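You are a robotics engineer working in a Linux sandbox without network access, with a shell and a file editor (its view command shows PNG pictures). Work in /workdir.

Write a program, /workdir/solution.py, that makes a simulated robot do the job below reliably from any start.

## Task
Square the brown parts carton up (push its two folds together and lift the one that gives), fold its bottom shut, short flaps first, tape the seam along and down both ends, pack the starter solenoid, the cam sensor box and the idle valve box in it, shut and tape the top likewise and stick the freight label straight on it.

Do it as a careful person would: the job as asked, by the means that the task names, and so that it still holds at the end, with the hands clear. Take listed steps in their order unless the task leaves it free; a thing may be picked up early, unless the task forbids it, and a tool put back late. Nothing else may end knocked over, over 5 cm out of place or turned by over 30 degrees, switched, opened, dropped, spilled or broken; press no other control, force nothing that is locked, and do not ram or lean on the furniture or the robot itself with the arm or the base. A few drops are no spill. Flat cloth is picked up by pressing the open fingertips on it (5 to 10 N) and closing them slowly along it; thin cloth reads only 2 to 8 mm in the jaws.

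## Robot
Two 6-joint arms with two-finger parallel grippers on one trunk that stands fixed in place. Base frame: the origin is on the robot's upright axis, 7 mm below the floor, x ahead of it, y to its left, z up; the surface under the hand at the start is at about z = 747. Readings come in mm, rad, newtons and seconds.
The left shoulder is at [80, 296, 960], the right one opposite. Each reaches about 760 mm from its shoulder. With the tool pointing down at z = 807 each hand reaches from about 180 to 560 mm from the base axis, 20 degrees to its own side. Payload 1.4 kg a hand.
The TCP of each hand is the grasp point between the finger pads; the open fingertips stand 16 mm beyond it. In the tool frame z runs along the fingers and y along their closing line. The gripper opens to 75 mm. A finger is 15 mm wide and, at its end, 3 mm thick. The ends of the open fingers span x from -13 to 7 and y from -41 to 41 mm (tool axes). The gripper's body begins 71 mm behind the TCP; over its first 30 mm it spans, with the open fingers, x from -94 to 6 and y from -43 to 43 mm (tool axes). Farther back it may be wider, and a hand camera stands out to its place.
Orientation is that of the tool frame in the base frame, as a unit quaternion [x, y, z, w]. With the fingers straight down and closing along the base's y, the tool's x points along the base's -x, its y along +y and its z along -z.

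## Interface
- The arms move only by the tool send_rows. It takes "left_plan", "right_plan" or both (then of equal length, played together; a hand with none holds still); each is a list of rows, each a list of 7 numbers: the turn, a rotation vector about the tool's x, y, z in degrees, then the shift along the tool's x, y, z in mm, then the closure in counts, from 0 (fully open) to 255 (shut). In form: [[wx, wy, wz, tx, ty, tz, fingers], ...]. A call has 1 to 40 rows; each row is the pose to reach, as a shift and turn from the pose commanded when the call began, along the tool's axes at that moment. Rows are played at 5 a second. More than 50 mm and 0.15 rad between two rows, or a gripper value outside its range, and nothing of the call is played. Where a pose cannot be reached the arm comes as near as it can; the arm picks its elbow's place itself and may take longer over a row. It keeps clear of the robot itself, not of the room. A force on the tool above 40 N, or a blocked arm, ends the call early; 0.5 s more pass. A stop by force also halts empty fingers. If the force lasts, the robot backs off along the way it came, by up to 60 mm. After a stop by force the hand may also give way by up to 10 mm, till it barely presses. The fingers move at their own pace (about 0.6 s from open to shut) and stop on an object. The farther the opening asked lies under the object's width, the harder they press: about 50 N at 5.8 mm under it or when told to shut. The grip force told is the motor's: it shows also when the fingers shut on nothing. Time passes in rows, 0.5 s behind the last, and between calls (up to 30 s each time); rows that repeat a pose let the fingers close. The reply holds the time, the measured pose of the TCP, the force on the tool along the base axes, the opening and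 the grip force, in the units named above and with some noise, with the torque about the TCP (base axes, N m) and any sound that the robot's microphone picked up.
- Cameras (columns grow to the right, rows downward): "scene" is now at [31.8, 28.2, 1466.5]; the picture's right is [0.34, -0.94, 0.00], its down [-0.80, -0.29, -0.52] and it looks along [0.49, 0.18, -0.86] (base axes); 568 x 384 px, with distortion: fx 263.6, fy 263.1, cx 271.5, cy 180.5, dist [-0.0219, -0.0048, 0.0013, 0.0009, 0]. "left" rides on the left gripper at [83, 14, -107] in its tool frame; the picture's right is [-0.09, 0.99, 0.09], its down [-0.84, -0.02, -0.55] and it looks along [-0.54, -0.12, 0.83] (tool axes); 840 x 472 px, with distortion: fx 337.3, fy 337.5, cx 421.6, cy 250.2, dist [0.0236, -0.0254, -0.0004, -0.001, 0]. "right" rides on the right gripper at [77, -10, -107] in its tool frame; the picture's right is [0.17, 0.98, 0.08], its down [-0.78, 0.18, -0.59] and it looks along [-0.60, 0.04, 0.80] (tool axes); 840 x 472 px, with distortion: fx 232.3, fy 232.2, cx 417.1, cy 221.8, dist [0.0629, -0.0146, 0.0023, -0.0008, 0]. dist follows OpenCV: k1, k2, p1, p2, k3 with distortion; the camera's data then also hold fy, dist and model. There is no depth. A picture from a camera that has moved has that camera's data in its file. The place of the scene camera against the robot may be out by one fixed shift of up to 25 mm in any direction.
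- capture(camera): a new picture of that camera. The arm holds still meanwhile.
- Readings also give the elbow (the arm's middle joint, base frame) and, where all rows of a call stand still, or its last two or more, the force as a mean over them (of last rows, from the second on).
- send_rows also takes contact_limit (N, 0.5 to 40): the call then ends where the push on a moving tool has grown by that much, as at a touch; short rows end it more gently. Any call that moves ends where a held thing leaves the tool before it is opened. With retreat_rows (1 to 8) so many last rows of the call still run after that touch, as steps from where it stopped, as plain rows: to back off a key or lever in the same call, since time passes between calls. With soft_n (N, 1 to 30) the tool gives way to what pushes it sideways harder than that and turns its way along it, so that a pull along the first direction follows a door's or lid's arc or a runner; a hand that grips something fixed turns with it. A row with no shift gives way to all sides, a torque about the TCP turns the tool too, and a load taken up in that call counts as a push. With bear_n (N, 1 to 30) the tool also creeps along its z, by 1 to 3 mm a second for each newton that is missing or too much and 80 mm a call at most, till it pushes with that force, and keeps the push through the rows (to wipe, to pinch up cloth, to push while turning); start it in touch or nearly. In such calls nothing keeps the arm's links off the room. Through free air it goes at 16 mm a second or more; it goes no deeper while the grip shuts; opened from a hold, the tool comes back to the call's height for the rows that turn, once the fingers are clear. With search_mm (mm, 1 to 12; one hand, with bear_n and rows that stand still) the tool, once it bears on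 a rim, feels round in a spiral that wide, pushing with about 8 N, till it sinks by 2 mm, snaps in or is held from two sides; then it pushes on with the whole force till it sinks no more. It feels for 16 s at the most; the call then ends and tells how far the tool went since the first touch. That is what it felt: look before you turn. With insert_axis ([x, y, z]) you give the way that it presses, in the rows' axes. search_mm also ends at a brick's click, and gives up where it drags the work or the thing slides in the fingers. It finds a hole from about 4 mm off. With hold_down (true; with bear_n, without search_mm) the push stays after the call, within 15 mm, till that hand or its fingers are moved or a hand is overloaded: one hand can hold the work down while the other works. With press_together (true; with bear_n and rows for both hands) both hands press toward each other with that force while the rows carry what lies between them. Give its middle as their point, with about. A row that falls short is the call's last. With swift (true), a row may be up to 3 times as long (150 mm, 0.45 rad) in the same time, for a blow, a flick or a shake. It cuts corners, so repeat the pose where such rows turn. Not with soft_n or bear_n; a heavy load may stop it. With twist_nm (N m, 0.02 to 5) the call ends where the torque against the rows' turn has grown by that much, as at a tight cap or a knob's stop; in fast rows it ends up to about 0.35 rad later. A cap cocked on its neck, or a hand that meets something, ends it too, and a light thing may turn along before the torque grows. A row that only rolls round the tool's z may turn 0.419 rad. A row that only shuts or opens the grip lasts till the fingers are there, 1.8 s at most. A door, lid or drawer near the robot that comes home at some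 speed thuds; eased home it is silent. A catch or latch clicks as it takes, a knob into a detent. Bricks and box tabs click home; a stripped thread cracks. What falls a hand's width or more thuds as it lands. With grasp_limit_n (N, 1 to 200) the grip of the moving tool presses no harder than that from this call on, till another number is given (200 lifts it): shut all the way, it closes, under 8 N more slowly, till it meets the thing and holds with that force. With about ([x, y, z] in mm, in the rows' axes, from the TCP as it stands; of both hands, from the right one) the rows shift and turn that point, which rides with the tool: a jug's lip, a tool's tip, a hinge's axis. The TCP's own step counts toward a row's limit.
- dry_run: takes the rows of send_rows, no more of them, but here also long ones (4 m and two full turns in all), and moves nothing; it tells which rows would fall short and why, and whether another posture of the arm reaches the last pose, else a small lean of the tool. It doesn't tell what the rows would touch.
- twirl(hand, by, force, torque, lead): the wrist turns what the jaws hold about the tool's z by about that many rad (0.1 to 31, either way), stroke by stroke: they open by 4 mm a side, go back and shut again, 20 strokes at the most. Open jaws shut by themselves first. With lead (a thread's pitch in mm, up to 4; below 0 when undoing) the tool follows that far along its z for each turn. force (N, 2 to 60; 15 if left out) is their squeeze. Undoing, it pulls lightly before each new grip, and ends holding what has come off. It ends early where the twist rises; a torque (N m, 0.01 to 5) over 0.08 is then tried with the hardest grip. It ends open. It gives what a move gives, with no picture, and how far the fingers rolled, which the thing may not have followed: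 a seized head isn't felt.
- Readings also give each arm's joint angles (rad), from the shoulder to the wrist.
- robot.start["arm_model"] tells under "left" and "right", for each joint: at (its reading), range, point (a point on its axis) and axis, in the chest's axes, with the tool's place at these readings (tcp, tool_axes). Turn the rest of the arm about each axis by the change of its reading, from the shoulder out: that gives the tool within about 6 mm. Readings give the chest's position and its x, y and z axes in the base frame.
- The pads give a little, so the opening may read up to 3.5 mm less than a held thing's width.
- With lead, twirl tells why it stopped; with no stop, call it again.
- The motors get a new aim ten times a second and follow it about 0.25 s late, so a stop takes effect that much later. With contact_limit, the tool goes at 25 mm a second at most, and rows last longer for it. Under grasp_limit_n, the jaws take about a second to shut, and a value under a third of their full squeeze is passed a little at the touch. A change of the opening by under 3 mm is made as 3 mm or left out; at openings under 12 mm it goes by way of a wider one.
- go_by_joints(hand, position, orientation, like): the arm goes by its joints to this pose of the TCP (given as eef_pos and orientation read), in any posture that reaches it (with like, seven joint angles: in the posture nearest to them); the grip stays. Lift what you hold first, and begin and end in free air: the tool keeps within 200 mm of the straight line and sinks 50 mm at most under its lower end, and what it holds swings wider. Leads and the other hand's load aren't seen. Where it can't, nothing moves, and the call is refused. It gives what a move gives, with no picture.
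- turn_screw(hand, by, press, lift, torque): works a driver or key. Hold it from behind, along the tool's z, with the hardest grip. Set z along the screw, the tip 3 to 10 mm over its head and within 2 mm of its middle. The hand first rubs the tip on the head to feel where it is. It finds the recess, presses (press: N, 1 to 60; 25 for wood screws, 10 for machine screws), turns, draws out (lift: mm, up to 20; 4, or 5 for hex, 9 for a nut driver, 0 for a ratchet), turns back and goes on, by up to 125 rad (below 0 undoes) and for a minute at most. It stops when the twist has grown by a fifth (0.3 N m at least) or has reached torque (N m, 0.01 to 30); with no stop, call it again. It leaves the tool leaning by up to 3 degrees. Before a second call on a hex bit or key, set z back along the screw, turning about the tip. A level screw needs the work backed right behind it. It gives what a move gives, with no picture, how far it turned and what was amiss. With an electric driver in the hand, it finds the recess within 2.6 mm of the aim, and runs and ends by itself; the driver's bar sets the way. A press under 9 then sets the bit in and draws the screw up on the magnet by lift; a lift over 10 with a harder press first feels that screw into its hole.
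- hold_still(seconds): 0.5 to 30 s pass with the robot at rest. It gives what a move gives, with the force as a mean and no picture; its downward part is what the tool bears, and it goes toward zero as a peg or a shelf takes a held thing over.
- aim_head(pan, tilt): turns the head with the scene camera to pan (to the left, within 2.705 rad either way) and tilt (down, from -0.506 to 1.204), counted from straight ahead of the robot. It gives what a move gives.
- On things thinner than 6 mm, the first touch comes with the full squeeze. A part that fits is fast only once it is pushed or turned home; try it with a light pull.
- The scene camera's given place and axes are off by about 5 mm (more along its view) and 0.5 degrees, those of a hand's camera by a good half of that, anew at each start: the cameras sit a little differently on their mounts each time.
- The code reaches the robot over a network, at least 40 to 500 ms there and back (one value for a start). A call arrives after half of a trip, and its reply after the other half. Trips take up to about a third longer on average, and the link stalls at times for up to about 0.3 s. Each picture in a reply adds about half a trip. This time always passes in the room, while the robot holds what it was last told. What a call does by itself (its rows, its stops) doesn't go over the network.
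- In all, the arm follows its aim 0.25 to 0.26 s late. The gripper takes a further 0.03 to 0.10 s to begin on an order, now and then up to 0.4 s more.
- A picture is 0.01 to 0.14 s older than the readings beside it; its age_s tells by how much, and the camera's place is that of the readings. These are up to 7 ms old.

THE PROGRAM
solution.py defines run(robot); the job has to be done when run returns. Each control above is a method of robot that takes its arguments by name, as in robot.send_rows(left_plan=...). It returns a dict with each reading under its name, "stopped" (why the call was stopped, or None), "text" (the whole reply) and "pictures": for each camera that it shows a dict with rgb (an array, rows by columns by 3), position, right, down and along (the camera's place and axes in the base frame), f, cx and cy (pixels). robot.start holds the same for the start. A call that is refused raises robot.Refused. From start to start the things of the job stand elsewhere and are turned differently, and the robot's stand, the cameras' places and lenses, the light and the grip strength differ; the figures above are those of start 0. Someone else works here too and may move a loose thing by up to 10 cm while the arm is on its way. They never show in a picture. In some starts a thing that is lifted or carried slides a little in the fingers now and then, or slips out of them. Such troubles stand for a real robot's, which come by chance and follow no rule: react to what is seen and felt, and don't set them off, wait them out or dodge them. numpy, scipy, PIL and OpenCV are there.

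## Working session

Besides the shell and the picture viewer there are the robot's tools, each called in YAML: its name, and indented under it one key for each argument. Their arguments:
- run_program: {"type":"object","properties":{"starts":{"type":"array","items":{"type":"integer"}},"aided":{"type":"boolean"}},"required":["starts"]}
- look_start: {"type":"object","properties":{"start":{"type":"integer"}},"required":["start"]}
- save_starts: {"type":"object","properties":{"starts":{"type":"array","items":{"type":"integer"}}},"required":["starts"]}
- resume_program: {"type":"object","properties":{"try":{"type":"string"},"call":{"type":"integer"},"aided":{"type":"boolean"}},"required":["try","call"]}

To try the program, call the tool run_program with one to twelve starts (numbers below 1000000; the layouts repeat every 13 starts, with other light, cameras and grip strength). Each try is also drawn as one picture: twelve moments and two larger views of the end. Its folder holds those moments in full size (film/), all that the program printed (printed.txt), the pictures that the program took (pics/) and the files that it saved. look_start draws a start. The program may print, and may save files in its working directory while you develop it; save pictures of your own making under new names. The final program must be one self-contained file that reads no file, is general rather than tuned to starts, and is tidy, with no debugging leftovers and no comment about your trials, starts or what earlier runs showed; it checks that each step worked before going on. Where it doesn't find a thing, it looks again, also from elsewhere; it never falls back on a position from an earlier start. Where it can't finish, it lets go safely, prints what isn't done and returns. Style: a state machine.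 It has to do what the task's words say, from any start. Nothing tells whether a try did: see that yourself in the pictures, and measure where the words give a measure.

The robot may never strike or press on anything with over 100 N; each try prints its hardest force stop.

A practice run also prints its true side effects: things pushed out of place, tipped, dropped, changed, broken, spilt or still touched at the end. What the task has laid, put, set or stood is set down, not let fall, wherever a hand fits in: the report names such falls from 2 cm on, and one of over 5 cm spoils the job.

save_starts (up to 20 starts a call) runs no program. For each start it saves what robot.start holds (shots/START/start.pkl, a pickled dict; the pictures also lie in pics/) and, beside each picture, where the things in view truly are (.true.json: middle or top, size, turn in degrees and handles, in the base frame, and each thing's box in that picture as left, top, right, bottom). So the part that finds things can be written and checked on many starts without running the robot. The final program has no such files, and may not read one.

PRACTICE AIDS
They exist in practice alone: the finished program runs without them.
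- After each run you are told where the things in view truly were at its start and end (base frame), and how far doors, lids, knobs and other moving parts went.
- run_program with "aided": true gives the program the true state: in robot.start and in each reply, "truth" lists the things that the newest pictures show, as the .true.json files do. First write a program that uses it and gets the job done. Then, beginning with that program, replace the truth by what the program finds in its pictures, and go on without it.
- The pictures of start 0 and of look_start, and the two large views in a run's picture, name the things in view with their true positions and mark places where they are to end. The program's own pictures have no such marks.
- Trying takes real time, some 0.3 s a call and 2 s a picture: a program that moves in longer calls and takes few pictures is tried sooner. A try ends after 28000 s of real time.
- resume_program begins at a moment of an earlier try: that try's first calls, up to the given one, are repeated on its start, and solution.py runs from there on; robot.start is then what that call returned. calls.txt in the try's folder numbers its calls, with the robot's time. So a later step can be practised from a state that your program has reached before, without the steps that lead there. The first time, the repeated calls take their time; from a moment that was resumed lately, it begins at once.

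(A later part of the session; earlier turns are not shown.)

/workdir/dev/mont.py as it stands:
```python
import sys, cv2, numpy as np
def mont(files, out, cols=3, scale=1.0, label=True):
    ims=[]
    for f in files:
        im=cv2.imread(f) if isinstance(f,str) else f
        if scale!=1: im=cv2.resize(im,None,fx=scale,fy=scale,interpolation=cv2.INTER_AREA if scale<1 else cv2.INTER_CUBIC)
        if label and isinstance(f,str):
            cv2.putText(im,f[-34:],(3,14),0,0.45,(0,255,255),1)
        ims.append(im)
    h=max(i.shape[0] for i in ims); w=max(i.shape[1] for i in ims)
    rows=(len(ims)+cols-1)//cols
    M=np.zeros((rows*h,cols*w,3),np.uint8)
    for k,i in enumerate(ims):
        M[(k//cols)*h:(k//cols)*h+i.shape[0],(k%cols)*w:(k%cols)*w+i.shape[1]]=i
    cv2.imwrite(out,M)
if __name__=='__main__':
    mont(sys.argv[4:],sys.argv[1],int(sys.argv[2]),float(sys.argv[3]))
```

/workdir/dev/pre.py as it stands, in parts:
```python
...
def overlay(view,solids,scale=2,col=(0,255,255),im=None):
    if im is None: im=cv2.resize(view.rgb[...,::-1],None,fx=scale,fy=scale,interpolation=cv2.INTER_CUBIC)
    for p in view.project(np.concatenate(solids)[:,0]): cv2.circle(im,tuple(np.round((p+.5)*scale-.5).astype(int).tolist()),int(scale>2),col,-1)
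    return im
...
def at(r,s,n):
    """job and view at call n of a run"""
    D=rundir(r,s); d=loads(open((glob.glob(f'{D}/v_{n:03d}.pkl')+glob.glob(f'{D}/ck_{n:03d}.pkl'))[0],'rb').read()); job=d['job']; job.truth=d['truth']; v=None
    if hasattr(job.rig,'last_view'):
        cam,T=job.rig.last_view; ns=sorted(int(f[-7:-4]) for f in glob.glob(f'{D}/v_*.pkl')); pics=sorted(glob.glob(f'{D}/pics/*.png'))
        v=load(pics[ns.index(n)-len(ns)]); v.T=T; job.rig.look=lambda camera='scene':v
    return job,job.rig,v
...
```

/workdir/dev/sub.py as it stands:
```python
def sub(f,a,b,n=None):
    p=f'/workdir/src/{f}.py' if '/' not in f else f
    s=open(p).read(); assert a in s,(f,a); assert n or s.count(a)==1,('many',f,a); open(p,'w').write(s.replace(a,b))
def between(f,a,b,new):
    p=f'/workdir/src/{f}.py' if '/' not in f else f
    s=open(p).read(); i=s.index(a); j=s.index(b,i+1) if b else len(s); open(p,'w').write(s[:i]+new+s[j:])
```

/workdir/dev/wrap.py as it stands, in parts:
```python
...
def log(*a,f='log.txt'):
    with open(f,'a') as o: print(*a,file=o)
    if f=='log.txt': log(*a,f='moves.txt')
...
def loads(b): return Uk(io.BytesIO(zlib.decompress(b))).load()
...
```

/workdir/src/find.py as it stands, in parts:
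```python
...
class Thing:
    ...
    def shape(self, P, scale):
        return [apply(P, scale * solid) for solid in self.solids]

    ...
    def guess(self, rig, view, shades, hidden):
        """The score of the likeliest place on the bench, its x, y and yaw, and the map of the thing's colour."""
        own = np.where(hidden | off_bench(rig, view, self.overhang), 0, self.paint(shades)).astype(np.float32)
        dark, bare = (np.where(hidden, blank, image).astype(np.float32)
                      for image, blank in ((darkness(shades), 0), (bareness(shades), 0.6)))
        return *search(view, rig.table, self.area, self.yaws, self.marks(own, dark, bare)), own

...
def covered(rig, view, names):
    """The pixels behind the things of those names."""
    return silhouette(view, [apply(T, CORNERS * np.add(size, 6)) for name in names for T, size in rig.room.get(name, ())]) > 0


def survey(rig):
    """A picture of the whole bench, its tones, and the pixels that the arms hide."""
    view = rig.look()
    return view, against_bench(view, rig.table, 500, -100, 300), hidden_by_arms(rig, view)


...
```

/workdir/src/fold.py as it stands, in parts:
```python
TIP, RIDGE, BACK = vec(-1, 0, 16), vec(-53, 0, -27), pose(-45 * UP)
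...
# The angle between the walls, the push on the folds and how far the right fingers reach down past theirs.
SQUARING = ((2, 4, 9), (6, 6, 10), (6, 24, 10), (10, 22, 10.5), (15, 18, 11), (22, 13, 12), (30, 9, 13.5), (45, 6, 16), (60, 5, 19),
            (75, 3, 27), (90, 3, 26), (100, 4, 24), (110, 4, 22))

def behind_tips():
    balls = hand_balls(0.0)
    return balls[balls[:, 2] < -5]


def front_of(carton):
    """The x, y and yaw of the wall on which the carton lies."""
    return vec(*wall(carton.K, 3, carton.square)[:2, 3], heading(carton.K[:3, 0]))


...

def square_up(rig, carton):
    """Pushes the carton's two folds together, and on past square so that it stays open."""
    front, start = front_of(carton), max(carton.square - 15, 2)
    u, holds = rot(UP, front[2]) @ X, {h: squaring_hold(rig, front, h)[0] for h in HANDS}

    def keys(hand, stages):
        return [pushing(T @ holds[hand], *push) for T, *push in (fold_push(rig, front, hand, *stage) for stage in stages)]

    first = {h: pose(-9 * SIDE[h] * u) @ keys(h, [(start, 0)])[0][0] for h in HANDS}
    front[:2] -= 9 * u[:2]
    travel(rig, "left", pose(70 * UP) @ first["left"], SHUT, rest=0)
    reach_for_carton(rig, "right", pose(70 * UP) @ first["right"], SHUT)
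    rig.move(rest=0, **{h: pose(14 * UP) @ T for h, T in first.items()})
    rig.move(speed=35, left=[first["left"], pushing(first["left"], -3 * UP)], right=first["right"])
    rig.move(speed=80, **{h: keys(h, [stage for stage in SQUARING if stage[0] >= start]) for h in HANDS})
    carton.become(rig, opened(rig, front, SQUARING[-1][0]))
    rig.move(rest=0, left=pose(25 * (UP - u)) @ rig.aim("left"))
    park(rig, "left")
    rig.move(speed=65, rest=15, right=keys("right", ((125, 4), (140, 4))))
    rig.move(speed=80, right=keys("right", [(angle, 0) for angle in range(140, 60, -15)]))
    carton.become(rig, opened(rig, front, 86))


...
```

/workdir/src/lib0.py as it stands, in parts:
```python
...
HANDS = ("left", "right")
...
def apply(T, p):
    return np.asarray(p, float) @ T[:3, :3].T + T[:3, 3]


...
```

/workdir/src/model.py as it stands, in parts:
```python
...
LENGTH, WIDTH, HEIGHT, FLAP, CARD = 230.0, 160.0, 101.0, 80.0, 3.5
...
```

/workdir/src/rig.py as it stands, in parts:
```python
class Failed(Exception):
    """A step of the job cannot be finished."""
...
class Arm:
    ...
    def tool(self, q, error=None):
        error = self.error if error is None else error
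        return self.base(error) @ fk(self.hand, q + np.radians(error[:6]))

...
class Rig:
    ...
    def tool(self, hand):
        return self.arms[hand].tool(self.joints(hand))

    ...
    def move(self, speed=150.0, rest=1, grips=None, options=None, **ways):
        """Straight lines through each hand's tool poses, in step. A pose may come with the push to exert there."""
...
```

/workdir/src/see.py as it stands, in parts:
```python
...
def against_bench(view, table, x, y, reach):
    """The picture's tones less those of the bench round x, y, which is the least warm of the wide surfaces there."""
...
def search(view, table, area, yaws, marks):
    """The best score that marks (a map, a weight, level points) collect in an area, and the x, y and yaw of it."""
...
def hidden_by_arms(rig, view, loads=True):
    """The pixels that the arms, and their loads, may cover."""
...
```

resume_program:
  try: "093_start68"
  call: 64
  aided: true

```text
start 68: the program ran to its end; ended at 175 s after 17 calls; force stops 0; side effects: wj carton is still touched; picture: runs/095_start68/film.png
truly, at the start (base frame, mm): brown parts carton middle [473.0, -12.0, 749.0], turned -85.0 degrees; starter solenoid middle [269.0, 169.0, 771.0], turned -92.0 degrees; brown parts carton inside top [429.0, -16.0, 830.0], turned -85.0 degrees; cam sensor box middle [403.0, 209.0, 767.0], turned -46.0 degrees; idle valve box middle [433.0, 325.0, 772.0], turned -55.0 degrees; freight label middle [591.0, 174.0, 822.0], turned -100.0 degrees; brown parts carton left bottom flap middle [383.0, 15.0, 755.0], turned to 0.0 degrees (shut 90.0, open 0.0); brown parts carton front bottom flap middle [382.0, -20.0, 749.0], turned to 0.0 degrees (shut 90.0, open 0.0);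 brown parts carton back bottom flap middle [397.0, -179.0, 758.0], turned to 0.0 degrees (shut 90.0, open 0.0); brown parts carton left wall middle [470.0, 23.0, 755.0], turned to 2.0 degrees (shut 90.0, open 0.0); brown parts carton back wall middle [488.0, -171.0, 758.0], turned to 178.0 degrees (shut 90.0, open 0.0); label feeder middle [617.0, 170.0, 784.0], turned -100.0 degrees; brown parts carton left top flap middle [557.0, 31.0, 755.0], turned to 0.0 degrees (shut 90.0, open 0.0); brown parts carton front top flap middle [564.0, -3.0, 749.0], turned to 0.0 degrees (shut 90.0, open 0.0); brown parts carton back top flap middle [579.0, -163.0, 758.0], turned to 0.0 degrees (shut 90.0, open 0.0)
truly, at the end (base frame, mm): brown parts carton middle [465.0, -93.0, 750.0], turned -101.0 degrees; starter solenoid middle [269.0, 169.0, 771.0], turned -92.0 degrees; brown parts carton inside top [421.0, -85.0, 832.0], turned -101.0 degrees; cam sensor box middle [403.0, 209.0, 767.0], turned -46.0 degrees; idle valve box middle [433.0, 325.0, 772.0], turned -55.0 degrees; freight label middle [591.0, 174.0, 822.0], turned -100.0 degrees; brown parts carton right wall middle [426.0, -284.0, 750.0], turned to 2.0 degrees (shut 90.0, open 0.0); brown parts carton left wall middle [472.0, -59.0, 757.0], turned to 2.0 degrees (shut 90.0, open 0.0); brown parts carton left bottom flap middle [387.0, -41.0, 757.0], turned to 0.3 degrees (shut 90.0, open 0.0); brown parts carton back wall middle [433.0, -250.0, 758.0], turned to 178.0 degrees (shut 90.0, open 0.0); brown parts carton right bottom flap middle [341.0, -267.0, 750.0], turned to -0.1 degrees (shut 90.0, open 0.0); brown parts carton front bottom flap middle [376.0, -75.0, 750.0], turned to 0.0 degrees (shut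 90.0, open 0.0); brown parts carton back bottom flap middle [344.0, -232.0, 757.0], turned to 0.5 degrees (shut 90.0, open 0.0); brown parts carton back top flap middle [523.0, -268.0, 757.0], turned to 0.1 degrees (shut 90.0, open 0.0); brown parts carton left top flap middle [558.0, -76.0, 757.0], turned to 0.0 degrees (shut 90.0, open 0.0); brown parts carton front top flap middle [555.0, -111.0, 750.0], turned to 0.0 degrees (shut 90.0, open 0.0)
truly, parts that move: brown parts carton left bottom flap turns from 90 (shut) to 0 (open) degrees: 0 at the start, 0 to 0.4 on the way, 0.3 at the end; brown parts carton front bottom flap turns from 90 (shut) to 0 (open) degrees: 0 at the start, 0 to 0 on the way, 0 at the end; brown parts carton back bottom flap turns from 90 (shut) to 0 (open) degrees: 0 at the start, 0 to 0.5 on the way, 0.5 at the end; brown parts carton left wall turns from 90 (shut) to 0 (open) degrees: 2 at the start, 2 to 10.5 on the way, 2 at the end; brown parts carton back wall turns from 90 (shut) to 0 (open) degrees: 178 at the start, 169.5 to 178 on the way, 178 at the end; brown parts carton left top flap turns from 90 (shut) to 0 (open) degrees: 0 at the start, 0 to 0 on the way, 0 at the end; brown parts carton front top flap turns from 90 (shut) to 0 (open) degrees: 0 at the start, 0 to 0 on the way, 0 at the end; brown parts carton back top flap turns from 90 (shut) to 0 (open) degrees: 0 at the start, 0 to 0.1 on the way, 0.1 at the end
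```

```bash
cd /workdir; cut -c1-170 runs/095_start68/moves.txt | tail -22
```

```text
  65 travel<main l[461 41 839] d[2 -1 4] r[0 0 0] F[-1 -1 1] o0.0
  66 travel<main r[387 -377 837] d[1 -1 1] r[0 0 0] F[1 0 0] o0.0
  67 main<run l[460 41 781] d[0 -1 2] r[0 0 0] F[-1 1 2] o0.0 r[388 -377 782] d[2 -1 2] r[0 -1 0] F[1 1 0] o0.0
  68 main<run l[457 42 763] d[-3 1 -2] r[0 1 0] F[0 -1 2] o0.0 r[388 -376 768] d[2 0 2] r[0 -1 0] F[0 0 -1] o0.0
  69 main<run l[453 37 764] d[-7 -4 -1] r[0 0 -2] F[1 12 5] o0.0 r[394 -350 785] d[3 6 -2] r[2 -1 1] F[-3 -13 0] o0.0
(10, 14, 10.5) 385 W=2  |[463 -91 754] y-103 t3
  71 main<run l[452 36 764] d[-7 -5 0] r[0 0 -2] F[1 16 5] o0.0 r[396 -349 788] d[5 7 1] r[2 -1 1] F[-3 -16 1] o0.0
(10, 18, 10.5) 382 W=2  |[464 -91 754] y-103 t3
  73 main<run l[452 36 764] d[-8 -6 0] r[0 0 -3] F[4 15 4] o0.0 r[399 -348 788] d[8 8 2] r[2 -2 1] F[-4 -16 1] o0.0
(10, 21, 10.5) 380 W=9  |[464 -91 749] y-102 t0
  75 main<run l[451 35 764] d[-9 -7 0] r[0 0 -3] F[3 21 6] o0.0 r[400 -346 790] d[9 10 3] r[2 -2 2] F[-4 -20 2] o0.0
(10, 24, 10.5) 377 W=10  |[465 -91 749] y-102 t0
  77 main<run l[451 34 765] d[-9 -8 0] r[0 0 -4] F[4 23 6] o0.0 r[403 -345 791] d[12 11 4] r[2 -2 2] F[-3 -22 2] o0.0
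(10, 27, 10.5) 374 W=10  |[465 -90 749] y-102 t0
  79 main<run l[450 33 765] d[-10 -8 0] r[0 0 -4] F[5 25 6] o0.0 r[404 -344 791] d[13 12 5] r[2 -3 2] F[-4 -26 3] o0.0
(10, 30, 10.5) 373 W=10  |[466 -90 749] y-102 t0
!! 81 a move ended early, stopped in row 4 (right hand): the arm was blocked @ check_arrival<main<run<<module>
  81 main<run l[458 39 765] d[0 0 0] r[0 0 0] F[0 1 0] o0.0 r[407 -356 794] d[0 0 0] r[0 0 0] F[0 0 0] o0.0
CRASH check_arrival:raise (Slipped if "left the tool" in stopped else Failed)(f"a move end < play:self.check_arrival({hand: path[first:first + size][-1] for hand, path  <
END 81 square 175 s cpu 1
```

```bash
cd /workdir; cat > /tmp/e.py <<'E'
exec(open('/workdir/dev/sub.py').read())
between('fold','SQUARING = (','\n\ndef behind_tips','''PARTING = ((2, 4, 9), (6, 6, 10), (6, 22, 10), (10, 26, 10.5), (15, 26, 11), (22, 14, 12), (30, 9, 13.5), (45, 6, 16))
SQUARING = ((60, 5, 19), (75, 3, 27), (90, 3, 26), (100, 4, 24), (110, 4, 22))
''')
sub('fold','def square_up(rig, carton):','def square_up(rig, carton, vigour):')
sub('fold','''    rig.move(speed=80, **{h: keys(h, [stage for stage in SQUARING if stage[0] >= start]) for h in HANDS})
''','''    parting = [(angle, vigour * force, depth) for angle, force, depth in PARTING if angle >= start]
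    rig.move(speed=80, **{h: keys(h, parting) for h in HANDS})
    if np.linalg.norm(apply(rig.tool("left"), TIP) - apply(rig.tool("right"), TIP)) > LENGTH + WIDTH - 12:
        rig.move(speed=80, **{h: keys(h, [(22, 4, 12), (6, 0, 10)]) for h in HANDS})
        raise Failed("the carton's folds have not given")
    rig.move(speed=80, **{h: keys(h, SQUARING) for h in HANDS})
''')
sub('fold','front, start = front_of(carton), max(carton.square - 15, 2)','front, start = front_of(carton), np.clip(carton.square - 15, 2, 45)')
sub('job','square_up(rig, carton)','square_up(rig, carton, 1 + 0.06 * (self.tries % 3))')
E
python3 /tmp/e.py; sed -n 1,9p src/fold.py; cat src/top.py src/turn.py src/label.py
```

```text
TIP, RIDGE, BACK = vec(-1, 0, 16), vec(-53, 0, -27), pose(-45 * UP)
BOTTOM, TOP = 1, -1
SHORT_SIDES, LONG_SIDES = (0, 2), (1, 3)
# The angle between the walls, the push on the folds and how far the right fingers reach down past theirs.
PARTING = ((2, 4, 9), (6, 6, 10), (6, 22, 10), (10, 26, 10.5), (15, 26, 11), (22, 14, 12), (30, 9, 13.5), (45, 6, 16))
SQUARING = ((60, 5, 19), (75, 3, 27), (90, 3, 26), (100, 4, 24), (110, 4, 22))


def behind_tips():
def sliding(K, goal, weight):
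    """The force and the moment that it takes to slide a carton of that weight from K toward the goal."""
    twist = np.r_[(goal - K)[:2, 3], 75 * math.radians(wrap(heading(goal[:3, 0]) - heading(K[:3, 0])))]
    twist *= 0.25 * weight / max(np.linalg.norm(twist), 8)
    return vec(*twist[:2], 0), 0.075 * twist[2] * UP


def tow(rig, carton, goal):
    """Slides the carton by a long flap, an unfolded one if it can, as far toward the goal as one grip allows."""
    end, weight = (BOTTOM, 3.0) if carton.K[2, 2] > 0 else (TOP, 10.0)
    G, room = flap_pinches(carton, end, LONG_SIDES)
    liking = (1 - np.abs(G[:, 0, 3]) / 250) * np.where(np.abs(G[:, 2, 1]) < sind(15), 1, 0.1)
    best = (0,)
    for share in (1, 0.7, 0.45, 0.25):
        Ks = np.array([blend(carton.K, goal, s) for s in np.linspace(0, share, 5)])
        ways = np.concatenate([(Ks[0] @ G @ BACK)[:, None], Ks[None] @ G[:, None], (Ks[-1] @ G @ BACK)[:, None]], 1)
        for hand in HANDS:
            spare = np.minimum(np.minimum(leeway(rig, hand, ways, ("carton", "arm"), 40), 3 * room), 25)
            spare *= share * liking
            best = max(best, (spare.max(), hand, G[np.argmax(spare)], Ks), key=lambda b: b[0])
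    if not best[0]:
        raise Failed("no long flap of the carton is within reach")
    _, hand, G, Ks = best
    pinch(rig, hand, carton.K @ G)
    force, moment = sliding(carton.K, Ks[-1], weight)
    keys = [pushing(K @ G, force, K[:3, 3]) for K in Ks]
    rig.move(speed=80, rest=2, **{hand: [(T, load + np.r_[0, 0, 0, moment]) for T, load in keys]})
    rig.move(speed=80, **{hand: rig.tool(hand)})
    carton.become(rig, carton.at(Ks[-1]))
    unpinch(rig, hand, 40)


def latch_plan(rig, carton, side, holder):
    """How one hand lays its fingers' ridge on both short top flaps while the other folds a long flap over them."""
    H, folder = hinge(carton.K, side, TOP), OTHER[holder]
    holds = np.concatenate([H @ pose([-across, 0, -12]) @ ridge_tools([way + yaw for way in (90, -90) for yaw in range(-24, 25, 12)])
                            for across in (92, 104, 116)])
    holds = np.stack([pose(lift * UP) @ holds for lift in (90, 45, 0)], 1)
    flaps = carton_boxes(carton.K, (None,) * 4, [None if s in SHORT_SIDES else 35 * (s == side) for s in range(4)])
    held = np.minimum(leeway(rig, holder, holds, ("carton", "arm"), 0), 3 * box_gap(swept(rig, holder, holds, 0), flaps).min(1) + 6)
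    ways, own = crease_ways(Carton(carton.K, 90, carton.bottom, (100, 0, 100, 0)), TOP, side, (0, 18, 35, 50, 64))
    folded = np.minimum(leeway(rig, folder, ways, ("carton", "arm"), 14), 3 * own)
    a, b = np.argsort(-held)[:15], np.argsort(-folded)[:40]
    holding, folding = swept(rig, holder, holds[a], 0).reshape(len(a), 1, -1, 4), swept(rig, folder, ways[b, 3], 3)
    room = np.minimum(np.minimum(held[a, None], folded[b]), ball_gap(holding, folding[None]) - 15)
    i, j = np.unravel_index(room.argmax(), room.shape)
    return room.max(), side, holder, holds[a[i]], ways[b[j]]


def best_latch(rig, carton):
    return max((latch_plan(rig, carton, side, holder) for side in LONG_SIDES if carton.top[side] < 15 for holder in HANDS),
               key=lambda plan: plan[0])


def latching_rooms(rig, carton):
    yield footing(rig, carton.boxes())
    yield on_bench(rig, *carton.K[:2, 3]) - 60
    for side in SHORT_SIDES:
        if carton.top[side] < 15:
            yield bend_plan(rig, carton, TOP, side)[0]
    yield best_latch(rig, carton)[0]


def latch(rig, carton):
    """Catches both short top flaps under a long one."""
    room, side, holder, holds, way = best_latch(rig, carton)
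    if room <= 0:
        raise Failed("the hands have no room to hold the top flaps")
    folder = OTHER[holder]
    pinch(rig, folder, way[0])
    travel(rig, holder, holds[0], SHUT, rest=0)
    rig.move(speed=70, rest=2, **{holder: [holds[1], pushing(holds[2], -4 * UP, apply(holds[2], RIDGE))]})
    keys = [pushing(T, -press * UP, carton.K[:3, 3]) for T, press in zip(way[1:], (0, 1, 2, 3, 3))]
    rig.move(speed=80, rest=2, **{folder: keys[:3]})
    carton.top[::2] = 86
    rig.move(speed=90, **{holder: list(holds[::-1])})
    park(rig, holder)
    rig.move(speed=80, rest=2, **{folder: keys[3:]})
    rig.move(speed=120, **{folder: [way[4], way[3]]})
    carton.become(rig, carton.folded(TOP, side, rest_angle(64)))
    unpinch(rig, folder, 20)
def clamp_way(rig, hand, Ks, rolls, point):
    """Tool poses that keep the fingertips at a point of a long wall while the carton rolls through the poses Ks.

    The fingers stay nearly level, as they hold best so, and may slant anew at each step: dynamic programming finds
    the series that leaves the arm most room. Gives that room, too."""
    out = SIDE[hand] * np.sign(Ks[0][1, 1]) * Y
    faces = np.array([pose(apply(K, point + (WIDTH / 2 + CARD + 2) * out), rot(UP, heading(K[:3, :3] @ out))) for K in Ks])
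    faces = np.concatenate([faces[:1] @ pose(18 * X), faces, faces[-1:] @ pose(18 * X)])
    rolls = SIDE[hand] * np.r_[rolls[0], rolls, rolls[-1]]
    R = attitudes(-X, 33, 8, 15).reshape(-1, 24, 3, 3)
    R = R[np.abs(R[:, 0, 2, 2]) < 0.22]
    change = np.linalg.norm(R[:, None, 0, :, 2] - R[:, 0, :, 2], axis=2)
    change = np.where(change > 0.2, 1e9, 0.1 * change ** 2)
    R = np.swapaxes(R, 0, 1)[:, None] @ rot(UP, -rolls)[:, None]
    tools = faces[:, None] @ tip_at(np.zeros(3), R, TIP)
    spare = leeway(rig, hand, tools.reshape(-1, 1, 4, 4), ("carton", "arm"), 0.0).reshape(tools.shape[:3])
    cost = np.exp(-np.clip(spare, -30, 25) / 5) + 0.01 * R[..., 0, 2]
    total, before = cost[:, 0], []
    for k in range(1, len(rolls)):
        steps = total[:, None] + change
        before.append(steps.argmin(2))
        total = steps.min(2) + cost[:, k]
    start, last = np.unravel_index(total.argmin(), total.shape)
    path = [last]
    for came_from in before[::-1]:
        path.insert(0, came_from[start, path[0]])
    steps = np.arange(len(rolls))
    return tools[start, steps, path], spare[start, steps, path].min()


def roll_plan(rig, carton, angle):
    """How the carton is raised, rolled about its cross axis and set down: its poses, the hands', their room."""
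    points = corners(carton.boxes(np.eye(4)))
    axis, Ks = carton.K[:3, 1] * np.sign(carton.K[1, 1]), []
    point = vec(0, 0, -30) - 8 * np.sign(angle) * np.cross(axis, UP) @ carton.K[:3, :3]
    shares = np.r_[0, np.linspace(0, 1, 1 + abs(angle) // 18), 1]
    for share, rise in zip(shares, [0] + [14] * (len(shares) - 2) + [-4]):
        R = rot(axis, share * angle) @ carton.K[:3, :3]
        Ks.append(pose([*carton.K[:2, 3], rig.table + rise - (points @ R[2]).min()], R))
    found = {h: clamp_way(rig, h, Ks, 0.9 * angle * shares, point) for h in HANDS}
    return Ks, {h: way for h, (way, _) in found.items()}, min(room for _, room in found.values())


def roll_over(rig, carton, Ks, ways, force=6.0):
    """Takes the carton between the fingertips and leads it through the poses Ks."""
    travel(rig, "left", ways["left"][0], SHUT, rest=0)
    reach_for_carton(rig, "right", ways["right"][0], SHUT)
    keys = {h: [pushing(T, -force * SIDE[h] * np.sign(K[1, 1]) * K[:3, 1] + 1.3 * (0 < k < len(Ks) - 1) * UP, apply(T, TIP))
                for k, (T, K) in enumerate(zip(ways[h][1:], Ks))] for h in HANDS}
    rig.move(speed=70, **{h: [ways[h][1], keys[h][0]] for h in HANDS})
    rig.move(speed=110, **{h: keys[h][1:] for h in HANDS})
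    rig.move(speed=50, **{h: list(ways[h][-2:]) for h in HANDS})
    carton.become(rig, carton.at(pose(4 * UP) @ Ks[-1]))


def roll_choices(rig, carton):
    """The roll that brings the carton's top up with most room: its poses, the hands' poses, and the room."""
    axis = carton.K[:3, 1] * np.sign(carton.K[1, 1])
    angles = [angle for angle in (90, -90, 180, -180) if (rot(axis, angle) @ carton.K[:3, 2])[2] < -0.7]
    return max((roll_plan(rig, carton, angle) for angle in angles), key=lambda plan: plan[2])


def upper_brightness(rig, carton):
    view, shades, _ = survey(rig)
    face = pose([*carton.K[:2, 3], rig.table + HEIGHT + FLAP], rot(UP, heading(carton.K[:3, 0])))
    return np.median(pick(shades, view.project(apply(face, patch(0, 0, 0, 190, 120)))[None])[..., 2])


def rolling_rooms(rig, carton, parts):
    """The rooms for turning the carton over where it stands, and for packing it there."""
    yield min(packing_rooms(rig, carton, parts)) + 5
    yield footing(rig, [(carton.K, (2 * (HEIGHT / 2 + FLAP + 45), WIDTH, HEIGHT + FLAP)), *carton.boxes()])
    yield roll_choices(rig, carton)[2]
LABEL_PITCHES, LABEL_ASIDE = (10, 20, 30, 40, 50), 31


def label_end(L, pitch):
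    """The axes of the free third of a label at L when that is bent up."""
    return L @ pose(-LABEL[0] / 6 * X) @ turn(Y, pitch)


def label_rooms(rig, hand, L, G, widths):
    """For each pinch G of the label at L, the pitch that leaves most room, and that room."""
    arm, near, rooms = rig.arms[hand], rig.room["feeder"][:1] + rig.room["carton"], []
    for pitch, width in zip(LABEL_PITCHES, widths):
        E = label_end(L, pitch)
        ways = np.stack([E @ pose(-35 * X) @ G, E @ G, pose(90 * UP) @ E @ G], 1)
        close = np.minimum(4 * box_gap(moved(E @ G, hand_balls(width)), near),
                           1.5 * box_gap(arm_balls(arm, arm.joints(E @ G)[0], BODY_BALLS), near))
        spare = np.minimum(leeway(rig, hand, ways, ("arm", "feeder", "carton"), width), close)
        rooms.append(np.minimum(spare, 20) - 0.12 * abs(pitch - 22))
    return np.array(LABEL_PITCHES)[np.argmax(rooms, 0)], np.max(rooms, 0)


def label_plan(rig, carton, L):
    """The room, the hand, its pinch, the label's place on the carton and the pitches to take and to lay it with."""
    G = np.array([tip_at(vec(-22, -22 * sind(yaw), 0), rot(UP, yaw) @ frame(X, face * UP), TIP)
                  for yaw in range(-90, 91, 10) for face in (1, -1)])
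    plans = []
    for hand in HANDS:
        take, first = label_rooms(rig, hand, L, G, np.minimum(24 + 76 * sind(LABEL_PITCHES), 75))
        for place in (seam(carton) @ pose(side * LABEL_ASIDE * Y) @ turn(UP, way) for side in (1, -1) for way in (0, 180)):
            lay, second = label_rooms(rig, hand, place, G, [4] * len(LABEL_PITCHES))
            k = np.argmax(np.minimum(first, second) + 0.1 * (first + second))
            plans.append((min(first[k], second[k]), hand, G[k], place, take[k], lay[k]))
    return max(plans, key=lambda plan: plan[0])


def lay_label(rig, carton, feeder):
    """Peels the label off its feeder by its free end and lays it on the carton, along the seam. Gives its place."""
    room, hand, G, place, take, lay = label_plan(rig, carton, feeder.P)
    if room <= -3:
        raise Failed("the label is out of reach")
    arm, ahead = rig.arms[hand], place[:3, 0]
    travel(rig, hand, label_end(feeder.P, take) @ pose(-35 * X) @ G, closure(24 + 76 * sind(take)))
    feeder.confirm(rig, "scene")
    T = label_end(feeder.P, take) @ G
    rig.move(speed=50, rest=2, **{hand: T})
    rig.grip(**{hand: SHUT})
    rig.move(speed=60, **{hand: pose(90 * UP) @ T})
    T = label_end(place, lay) @ G
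    arm.take(moved(inv(G), outline_balls([(turn(Y, 18) @ pose(38 * X), (76, 76, 4))])))
    travel(rig, hand, pose(90 * UP) @ T)
    arm.take()
    view, shades, arms = survey(rig)
    if feeder.presence(view, np.where(arms, np.nan, feeder.paint(shades))) > 0.6 * feeder.plainness:
        raise Failed("the label has stayed on the feeder")
    rig.move(speed=45, rest=2, **{hand: [pose(60 * UP + 24 * ahead) @ T, pose(30 * UP + 8 * ahead) @ T, T]})
    rig.grip(**{hand: closure(14)})
    rig.move(speed=40, **{hand: [pose(-30 * ahead) @ T, pose(40 * UP - 45 * ahead) @ T]})
    return place


def rub_label(rig, place):
    """Presses the label on all over with the shut fingertips."""
    points, R = apply(place, [[x, y, 0] for x in (38, 0, -38) for y in (-22, 0, 22)]), attitudes(-UP, 60, 12, 20)
    ways = pose(points)[None] @ tip_at(np.zeros(3), R, TIP)[:, None]
    room = 4 * (moved(ways[:, 0], behind_tips()) @ vec(0, 0, 1, -1) - place[2, 3]).min(1) + 12
    hand, way = handiest(rig, ways, 0.0, np.minimum(room, 22), "the label cannot be reached", -10 * R[:, 2, 2])
    up = pose(20 * UP)
    travel(rig, hand, up @ way[0], SHUT, rest=0)
    rig.move(speed=90, **{hand: [key for T in way for key in (up @ T, T, *[pushing(T, -10 * UP)] * 3, T, up @ T)]})
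```

```bash
cd /workdir; cat > /tmp/a.py <<'E'
exec(open('/workdir/dev/pre.py').read())
ims=[]
for n in (285,287,289,291):
    job,rig,v=at(93,67,n); part=job.parts[1]
    sh=against_bench(v,rig.table,560,60,200); arms=hidden_by_arms(rig,v); others=[k for k in (*rig.things,'carton') if k!=part.name]; cov=covered(rig,v,others)
    print(n,rig.last_view[0],part.guess(rig,v,sh,arms|cov)[:2],part.guess(rig,v,sh,arms)[:2])
    im=overlay(v,part.shape(part.P,part.scale),1); im[cov]//=2; ims.append(cv2.resize(im,(630,354)))
cv2.imwrite('/tmp/m.jpg',np.vstack([np.hstack(ims[:2]),np.hstack(ims[2:])]))
E
python3 /tmp/a.py; sed -n '/^def search/,/^def [a-z_]*(/p;/^def silhouette/,/^def [a-z_]*(/p;/^def patch/,/^def [a-z_]*(/p' src/*.py
```

```text
285 scene (0.512982964515686, array([488., 132., 220.])) (1.0677123069763184, array([600.,  28., 290.]))
287 left (0.5521430969238281, array([ 760., -128.,   50.])) (1.3488523960113525, array([604.,  24., 280.]))
289 left (0.6003941893577576, array([ 760., -140.,  320.])) (1.4290717840194702, array([600.,  24., 100.]))
291 left (0.5469407439231873, array([ 736., -296.,  120.])) (1.3035752773284912, array([596.,  24., 290.]))
def patch_matches(view, texture, bare, grid, reach, least):
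    """Where patches of the bench, as a hand camera sees them, lie in the scene camera's map."""
    half, step = 12, grid[0, 0, 0] - grid[1, 0, 0]
    seen, valid = bench_texture(view, grid)
    padded = cv2.copyMakeBorder(texture, reach, reach, reach, reach, cv2.BORDER_CONSTANT)
    pairs = []
    for i in range(half, grid.shape[0] - half, half):
        for j in range(half, grid.shape[1] - half, half):
            if unit(grid[i, j] - view.T[:3, 3])[2] > -0.4 or not valid[i - half:i + half, j - half:j + half].all():
                continue
            m = cv2.matchTemplate(padded[i - half:i + half + 2 * reach, j - half:j + half + 2 * reach],
                                  seen[i - half:i + half, j - half:j + half], cv2.TM_CCOEFF_NORMED)
            _, best, _, (b, a) = cv2.minMaxLoc(m)
            row, col = i + a - reach, j + b - reach
            if best < least or not (0 < a < 2 * reach and 0 < b < 2 * reach):
                continue
            if 0 <= row < bare.shape[0] and 0 <= col < bare.shape[1] and bare[row, col]:
                da = 0.5 * (m[a - 1, b] - m[a + 1, b]) / (m[a - 1, b] - 2 * best + m[a + 1, b] - 1e-9)
                db = 0.5 * (m[a, b - 1] - m[a, b + 1]) / (m[a, b - 1] - 2 * best + m[a, b + 1] - 1e-9)
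                pairs.append((grid[row, col] - step * vec(da, db, 0), grid[i, j]))
    return np.array(pairs).reshape(-1, 2, 3)


def register(view, texture, bare, grid):
def search_carton(rig, found, carton, reach, swing):
    """The carton shifted and turned to where most of it is card-coloured."""
    (x, y, z), (view, likely) = carton.K[:3, 3], found
    boxes = carton.boxes(pose([0, 0, z - rig.table], carton.K[:3, :3]))
    points = outline_balls([(T, 0.9 * np.array(size)) for T, size in boxes])[::2, :3]
    points[:, 2] = 12 * np.round(points[:, 2] / 12)
    marks = [(np.nan_to_num(likely, nan=0.3), np.mean(points[:, 2] == level), points[points[:, 2] == level])
             for level in np.unique(points[:, 2])]
    _, place = search(view, rig.table, (x - reach, x + reach, y - reach, y + reach), range(-swing, swing + 1, 4), marks)
    return carton.at(carton.shifted(*(place - [x, y, 0])))


def find_flat_carton(rig, view, shades, arms):
def silhouette(view, hulls, scale=1):
    mask = np.zeros((scale * view.h, scale * view.w), np.uint8)
    for points in hulls:
        px = view.project(points.reshape(-1, 3))
        px = px[px[:, 0] > -9e3]
        if len(px) > 2:
            cv2.fillConvexPoly(mask, cv2.convexHull(np.round(scale * (px + 0.5) - 0.5).astype(np.int32)), 1)
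    return mask


def pick(image, px, border=0):
def patch(x, y, z, length, width, step=14.0):
    """Points that fill a level rectangle."""
    return np.array([[x + u, y + v, z] for u in np.linspace(-length / 2, length / 2, 1 + round(length / step))
                     for v in np.linspace(-width / 2, width / 2, 1 + round(width / step))])


def rim(x, y, z, length, width, step=20.0):
def search(view, table, area, yaws, marks):
    """The best score that marks (a map, a weight, level points) collect in an area, and the x, y and yaw of it."""
    step, best = 4.0, (-1e9,)
    pad = 2 + int(max(np.linalg.norm(points[:, :2], axis=1).max() for _, _, points in marks) / step)
    grid = level_grid(*(np.array(area) + pad * step * vec(-1, 1, -1, 1)), table, step)
    layers = [weight / len(points) * cv2.GaussianBlur(view.sample(grid + points[0, 2] * UP, image), (0, 0), 0.8)
              for image, weight, points in marks]
    for yaw in yaws:
        total = sum(layer[pad - i:-pad - i, pad - j:-pad - j] for layer, (_, _, points) in zip(layers, marks)
                    for i, j, _ in np.round(points @ rot(UP, yaw).T / step).astype(int))
        _, value, _, (col, row) = cv2.minMaxLoc(total)
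        best = max(best, (value, *grid[pad + row, pad + col, :2], yaw))
    return best[0], vec(*best[1:])


def hidden_by_arms(rig, view, loads=True):
```

View /tmp/m.jpg

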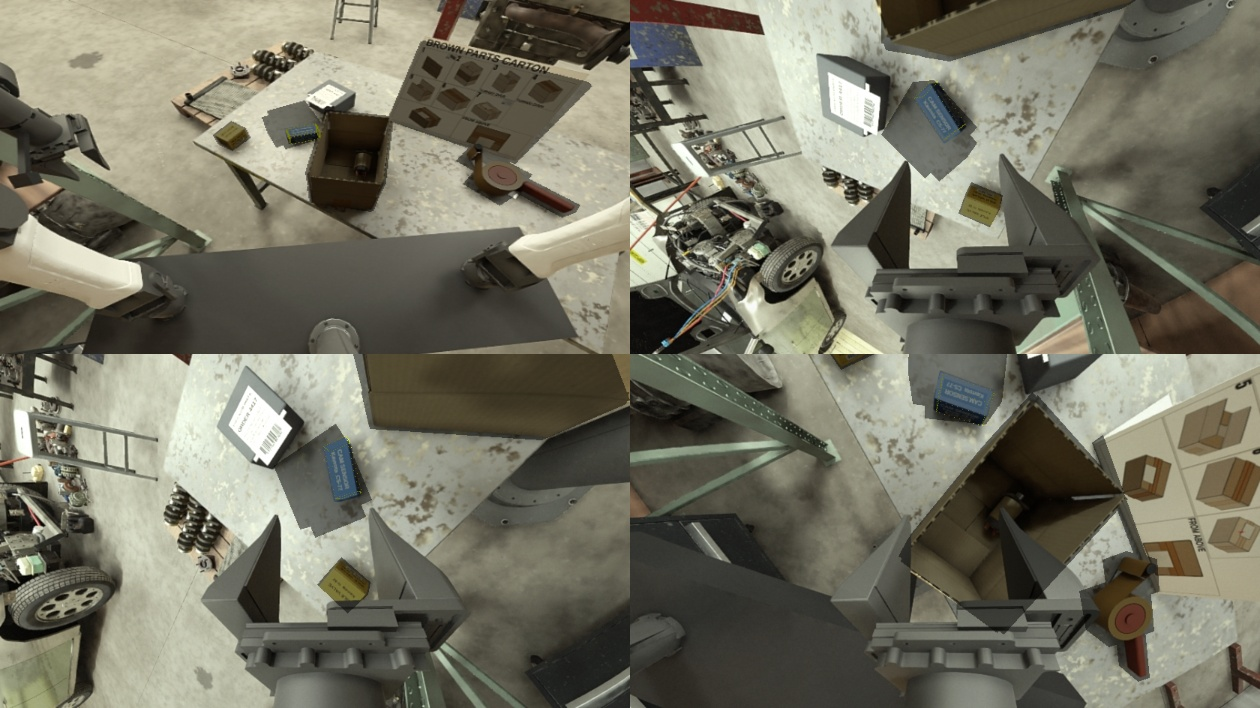

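```bash
cd /workdir; grep -h "locate feeder" runs/093_start67/log.txt; echo; for d in runs/08[45]_* runs/09[03]_*; do grep -h " locate " $d/log.txt | awk -v d=$(basename $d) '$1>56{print d,$0}'; done | grep -v False | cut -c1-110 | head -60
```

```text
52  locate feeder [734 -66 -48] 1.0 0.56 T[737 -60 822 -138 0]
94  locate feeder [620 68 -70] 1.0 0.52 T[737 -60 822 -138 0]

084_start44 88  locate idle valve box [507 165 6] 0.98 0.79 T[507 167 756 4 0]
084_start44 231  locate gun [698 -556 -100] 1.0 0.45 T[770 -537 760 82 174]
084_start44 232  locate gun [694 -560 -95] 1.0 0.42 T[770 -537 760 82 174]
084_start44 234  locate gun [694 -564 -100] 1.0 0.44 T[770 -537 760 82 174]
084_start46 240  locate gun [339 -574 17] 1.0 0.9 T[346 -573 777 16 0]
084_start46 284  locate gun [339 -577 18] 1.0 0.9 T[346 -576 777 17 0]
084_start46 353  locate starter solenoid [416 300 -102] 0.98 0.74 T[422 299 772 122 0]
084_start46 379  locate cam sensor box [350 84 -81] 1.05 0.77 T[347 79 769 101 0]
084_start46 380  locate cam sensor box [350 84 -81] 1.05 0.77 T[347 79 769 101 0]
084_start47 230  locate gun [432 -569 33] 1.0 0.91 T[429 -563 761 34 0]
084_start47 242  locate gun [433 -569 34] 1.0 0.91 T[430 -563 761 34 0]
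084_start48 458  locate gun [370 -547 3] 1.0 0.91 T[370 -544 778 2 0]
084_start50 233  locate gun [434 -574 33] 1.0 0.91 T[451 -571 767 33 0]
084_start50 278  locate gun [435 -576 34] 1.0 0.9 T[452 -574 767 33 0]
084_start51 248  locate gun [433 -575 33] 1.0 0.87 T[441 -572 775 32 0]
084_start51 296  locate gun [437 -581 33] 1.0 0.87 T[445 -578 775 33 0]
085_start53 277  locate cam sensor box [402 308 66] 1.0 0.83 T[401 310 757 66 0]
085_start53 287  locate cam sensor box [402 308 66] 0.99 0.83 T[401 310 757 66 0]
085_start55 458  locate gun [463 -468 59] 1.0 0.86 T[466 -459 776 58 0]
085_start57 487  locate gun [468 -530 -38] 1.0 0.91 T[480 -535 762 -38 0]
085_start59 298  locate starter solenoid [421 271 144] 0.95 0.77 T[421 277 772 134 0]
085_start59 299  locate starter solenoid [421 271 139] 0.95 0.78 T[421 277 772 134 0]
085_start59 306  locate starter solenoid [421 271 140] 0.95 0.77 T[421 277 772 134 0]
090_start65 485  locate gun [544 -381 -36] 1.0 0.71 T[550 -390 776 -37 0]
090_start66 273  locate cam sensor box [403 316 66] 0.99 0.73 T[401 310 757 66 0]
090_start66 282  locate cam sensor box [404 317 -114] 0.99 0.72 T[401 310 757 66 0]
090_start70 294  locate cam sensor box [525 245 -52] 0.93 0.72 T[528 242 752 126 0]
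090_start70 320  locate idle valve box [517 106 41] 0.94 0.72 T[517 102 756 43 0]
090_start70 334  locate idle valve box [519 102 -139] 0.95 0.73 T[519 98 756 43 0]
090_start71 458  locate gun [584 -514 -40] 1.0 0.89 T[604 -514 773 -40 0]
090_start72 477  locate gun [449 -522 43] 1.0 0.89 T[453 -517 777 42 0]
090_start73 469  locate gun [477 -461 -21] 1.0 0.92 T[467 -464 761 -21 0]
090_start75 283  locate cam sensor box [250 175 118] 1.01 0.85 T[259 178 763 119 0]
090_start75 284  locate cam sensor box [250 175 -63] 1.01 0.84 T[259 178 763 119 0]
090_start75 490  locate feeder [824 272 -70] 1.0 0.69 T[501 -162 849 -133 2]
090_start75 507  locate gun [522 -397 -39] 1.0 0.93 T[535 -397 772 -40 0]
093_start66 64  locate starter solenoid [496 170 -5] 1.02 0.72 T[494 160 761 -4 0]
093_start66 261  locate starter solenoid [497 170 -4] 1.02 0.72 T[494 160 761 -4 0]
093_start66 270  locate starter solenoid [496 171 -3] 1.01 0.73 T[494 160 761 -4 0]
093_start67 83  locate starter solenoid [545 169 -112] 0.99 0.74 T[562 168 770 -110 0]
093_start67 94  locate feeder [620 68 -70] 1.0 0.52 T[737 -60 822 -138 0]
093_start67 299  locate cam sensor box [676 -236 -60] 0.96 0.84 T[601 28 766 99 0]
093_start67 331  locate cam sensor box [672 -236 -60] 0.96 0.84 T[601 28 766 99 0]
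093_start70 261  locate starter solenoid [368 150 76] 1.0 0.73 T[372 150 757 76 0]
093_start70 262  locate starter solenoid [369 150 75] 0.97 0.73 T[372 150 757 76 0]
093_start70 275  locate starter solenoid [368 114 127] 0.96 0.85 T[370 113 757 130 0]
093_start70 276  locate starter solenoid [366 112 125] 0.99 0.87 T[370 113 757 130 0]
093_start70 491  locate gun [473 -532 -38] 1.0 0.86 T[481 -536 762 -39 0]
093_start74 411  locate gun [566 -576 74] 1.0 0.78 T[554 -568 778 72 0]
093_start74 412  locate gun [566 -576 74] 1.0 0.78 T[554 -568 778 72 0]
093_start74 415  locate gun [566 -576 73] 1.0 0.78 T[554 -568 778 72 0]
093_start76 265  locate starter solenoid [401 128 -157] 1.07 0.54 T[404 126 762 -157 90]
093_start76 266  locate starter solenoid [401 129 -158] 1.07 0.54 T[404 126 762 -157 90]
093_start76 280  locate starter solenoid [397 133 -158] 1.07 0.55 T[400 130 762 -156 90]
093_start76 536  locate gun [497 -537 41] 1.0 0.83 T[512 -532 767 41 0]
093_start77 490  locate gun [437 -501 -38] 1.0 0.81 T[443 -501 775 -38 0]
```

```bash
cd /workdir; cat > /tmp/a.py <<'E'
exec(open('/workdir/dev/pre.py').read())
import re
for D in sorted(glob.glob('runs/08[45]_*')+glob.glob('runs/09[03]_*')):
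    r,s=map(int,re.findall(r'\d+',D)); m=re.search(r'(\d+)  locate leaflet',open(D+'/log.txt').read())
    try:
        n=int(m.group(1)); _,_,v=at(r,s,n); ck=sorted(glob.glob(D+'/ck_*.pkl')); ck=[c for c in ck if int(c[-7:-4])>=n][0]; job=loads(open(ck,'rb').read())['job']; rig=job.rig; rig.look=lambda camera='scene':v
        _,sh,arms=survey(rig); o=[]
        for t in (job.feeder,job.gun,*job.parts):
            cov=covered(rig,v,[k for k in (*rig.things,'carton') if k!=t.name]); own=cv2.dilate(covered(rig,v,[t.name]).astype(np.uint8),np.ones((7,7)))>0
            o.append('%.2f/%.2f'%(t.guess(rig,v,sh,arms|cov)[0],t.guess(rig,v,sh,arms|cov|own)[0]))
        print(D[5:],s%13,*o)
    except Exception as e: print(D,repr(e)[:60])
E
python3 /tmp/a.py
```

```text
084_start41 2 0.85/0.36 0.66/0.11 1.91/1.15 1.24/0.52 1.26/0.70
084_start44 5 0.63/0.29 1.29/0.24 1.79/0.90 1.23/0.52 1.33/0.73
084_start46 7 0.90/0.37 1.23/0.16 1.90/0.97 1.29/0.53 1.26/0.64
084_start47 8 0.82/0.26 1.28/0.13 1.55/0.98 1.35/0.55 1.34/0.64
084_start48 9 0.77/0.22 1.27/0.09 1.57/0.99 1.28/0.53 1.24/0.71
084_start49 10 0.82/0.35 1.28/0.14 1.85/0.86 1.30/0.53 1.27/0.51
084_start50 11 0.82/0.35 1.22/0.24 1.65/1.01 1.32/0.53 1.17/0.66
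084_start51 12 0.55/0.28 1.15/0.16 1.84/0.99 1.32/0.55 1.07/0.67
085_start53 1 0.56/0.21 1.24/0.13 1.58/1.00 1.33/0.54 1.18/0.74
085_start54 2 0.85/0.28 0.80/0.07 1.92/1.04 1.26/0.52 1.28/0.65
085_start55 3 0.68/0.28 1.24/0.18 1.84/0.99 1.21/0.53 1.20/0.59
085_start57 5 0.75/0.28 1.25/0.18 1.72/0.98 1.18/0.52 1.28/0.59
085_start58 6 0.58/0.29 1.21/0.21 1.38/0.98 1.15/0.55 1.02/0.71
085_start59 7 0.46/0.28 1.01/0.14 1.87/1.02 1.23/0.53 1.14/0.66
085_start60 8 0.68/0.22 1.28/0.24 1.74/0.98 1.35/0.54 1.31/0.66
085_start62 10 0.81/0.31 1.27/0.26 1.85/0.91 1.31/0.55 1.35/0.51
090_start65 0 0.54/0.27 1.01/0.23 1.88/1.00 1.12/0.53 1.20/0.61
090_start66 1 0.87/0.23 1.25/0.17 1.59/1.03 1.22/0.53 1.31/0.61
090_start67 2 0.56/0.30 0.58/0.21 1.91/1.14 1.23/0.53 1.23/0.76
090_start70 5 0.72/0.26 1.11/0.10 1.77/0.98 1.25/0.53 1.22/0.74
090_start71 6 0.75/0.31 1.26/0.16 1.45/0.98 1.24/0.54 1.13/0.71
090_start72 7 0.58/0.31 1.21/0.15 1.81/1.02 1.22/0.54 1.12/0.65
090_start73 8 0.67/0.21 1.29/0.10 1.64/0.99 1.28/0.53 1.21/0.64
090_start75 10 0.76/0.33 1.27/0.22 1.85/0.90 1.33/0.55 1.30/0.51
093_start66 1 0.88/0.23 1.26/0.17 1.62/1.02 1.23/0.53 1.32/0.62
093_start67 2 0.56/0.30 0.59/0.09 1.91/1.14 1.23/0.53 1.23/0.76
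093_start68 3 0.75/0.29 1.21/0.19 1.82/0.99 1.21/0.53 1.20/0.72
093_start69 4 0.80/0.32 1.29/0.15 1.70/0.99 1.37/0.55 1.36/0.77
093_start70 5 0.72/0.26 1.11/0.10 1.77/0.98 1.24/0.53 1.24/0.75
093_start74 9 0.67/0.23 1.24/0.12 1.67/1.02 1.25/0.52 1.23/0.73
093_start76 11 0.72/0.28 1.07/0.17 1.63/1.02 1.29/0.53 1.15/0.63
093_start77 12 0.70/0.33 1.22/0.15 1.83/0.96 1.37/0.55 1.26/0.63
```

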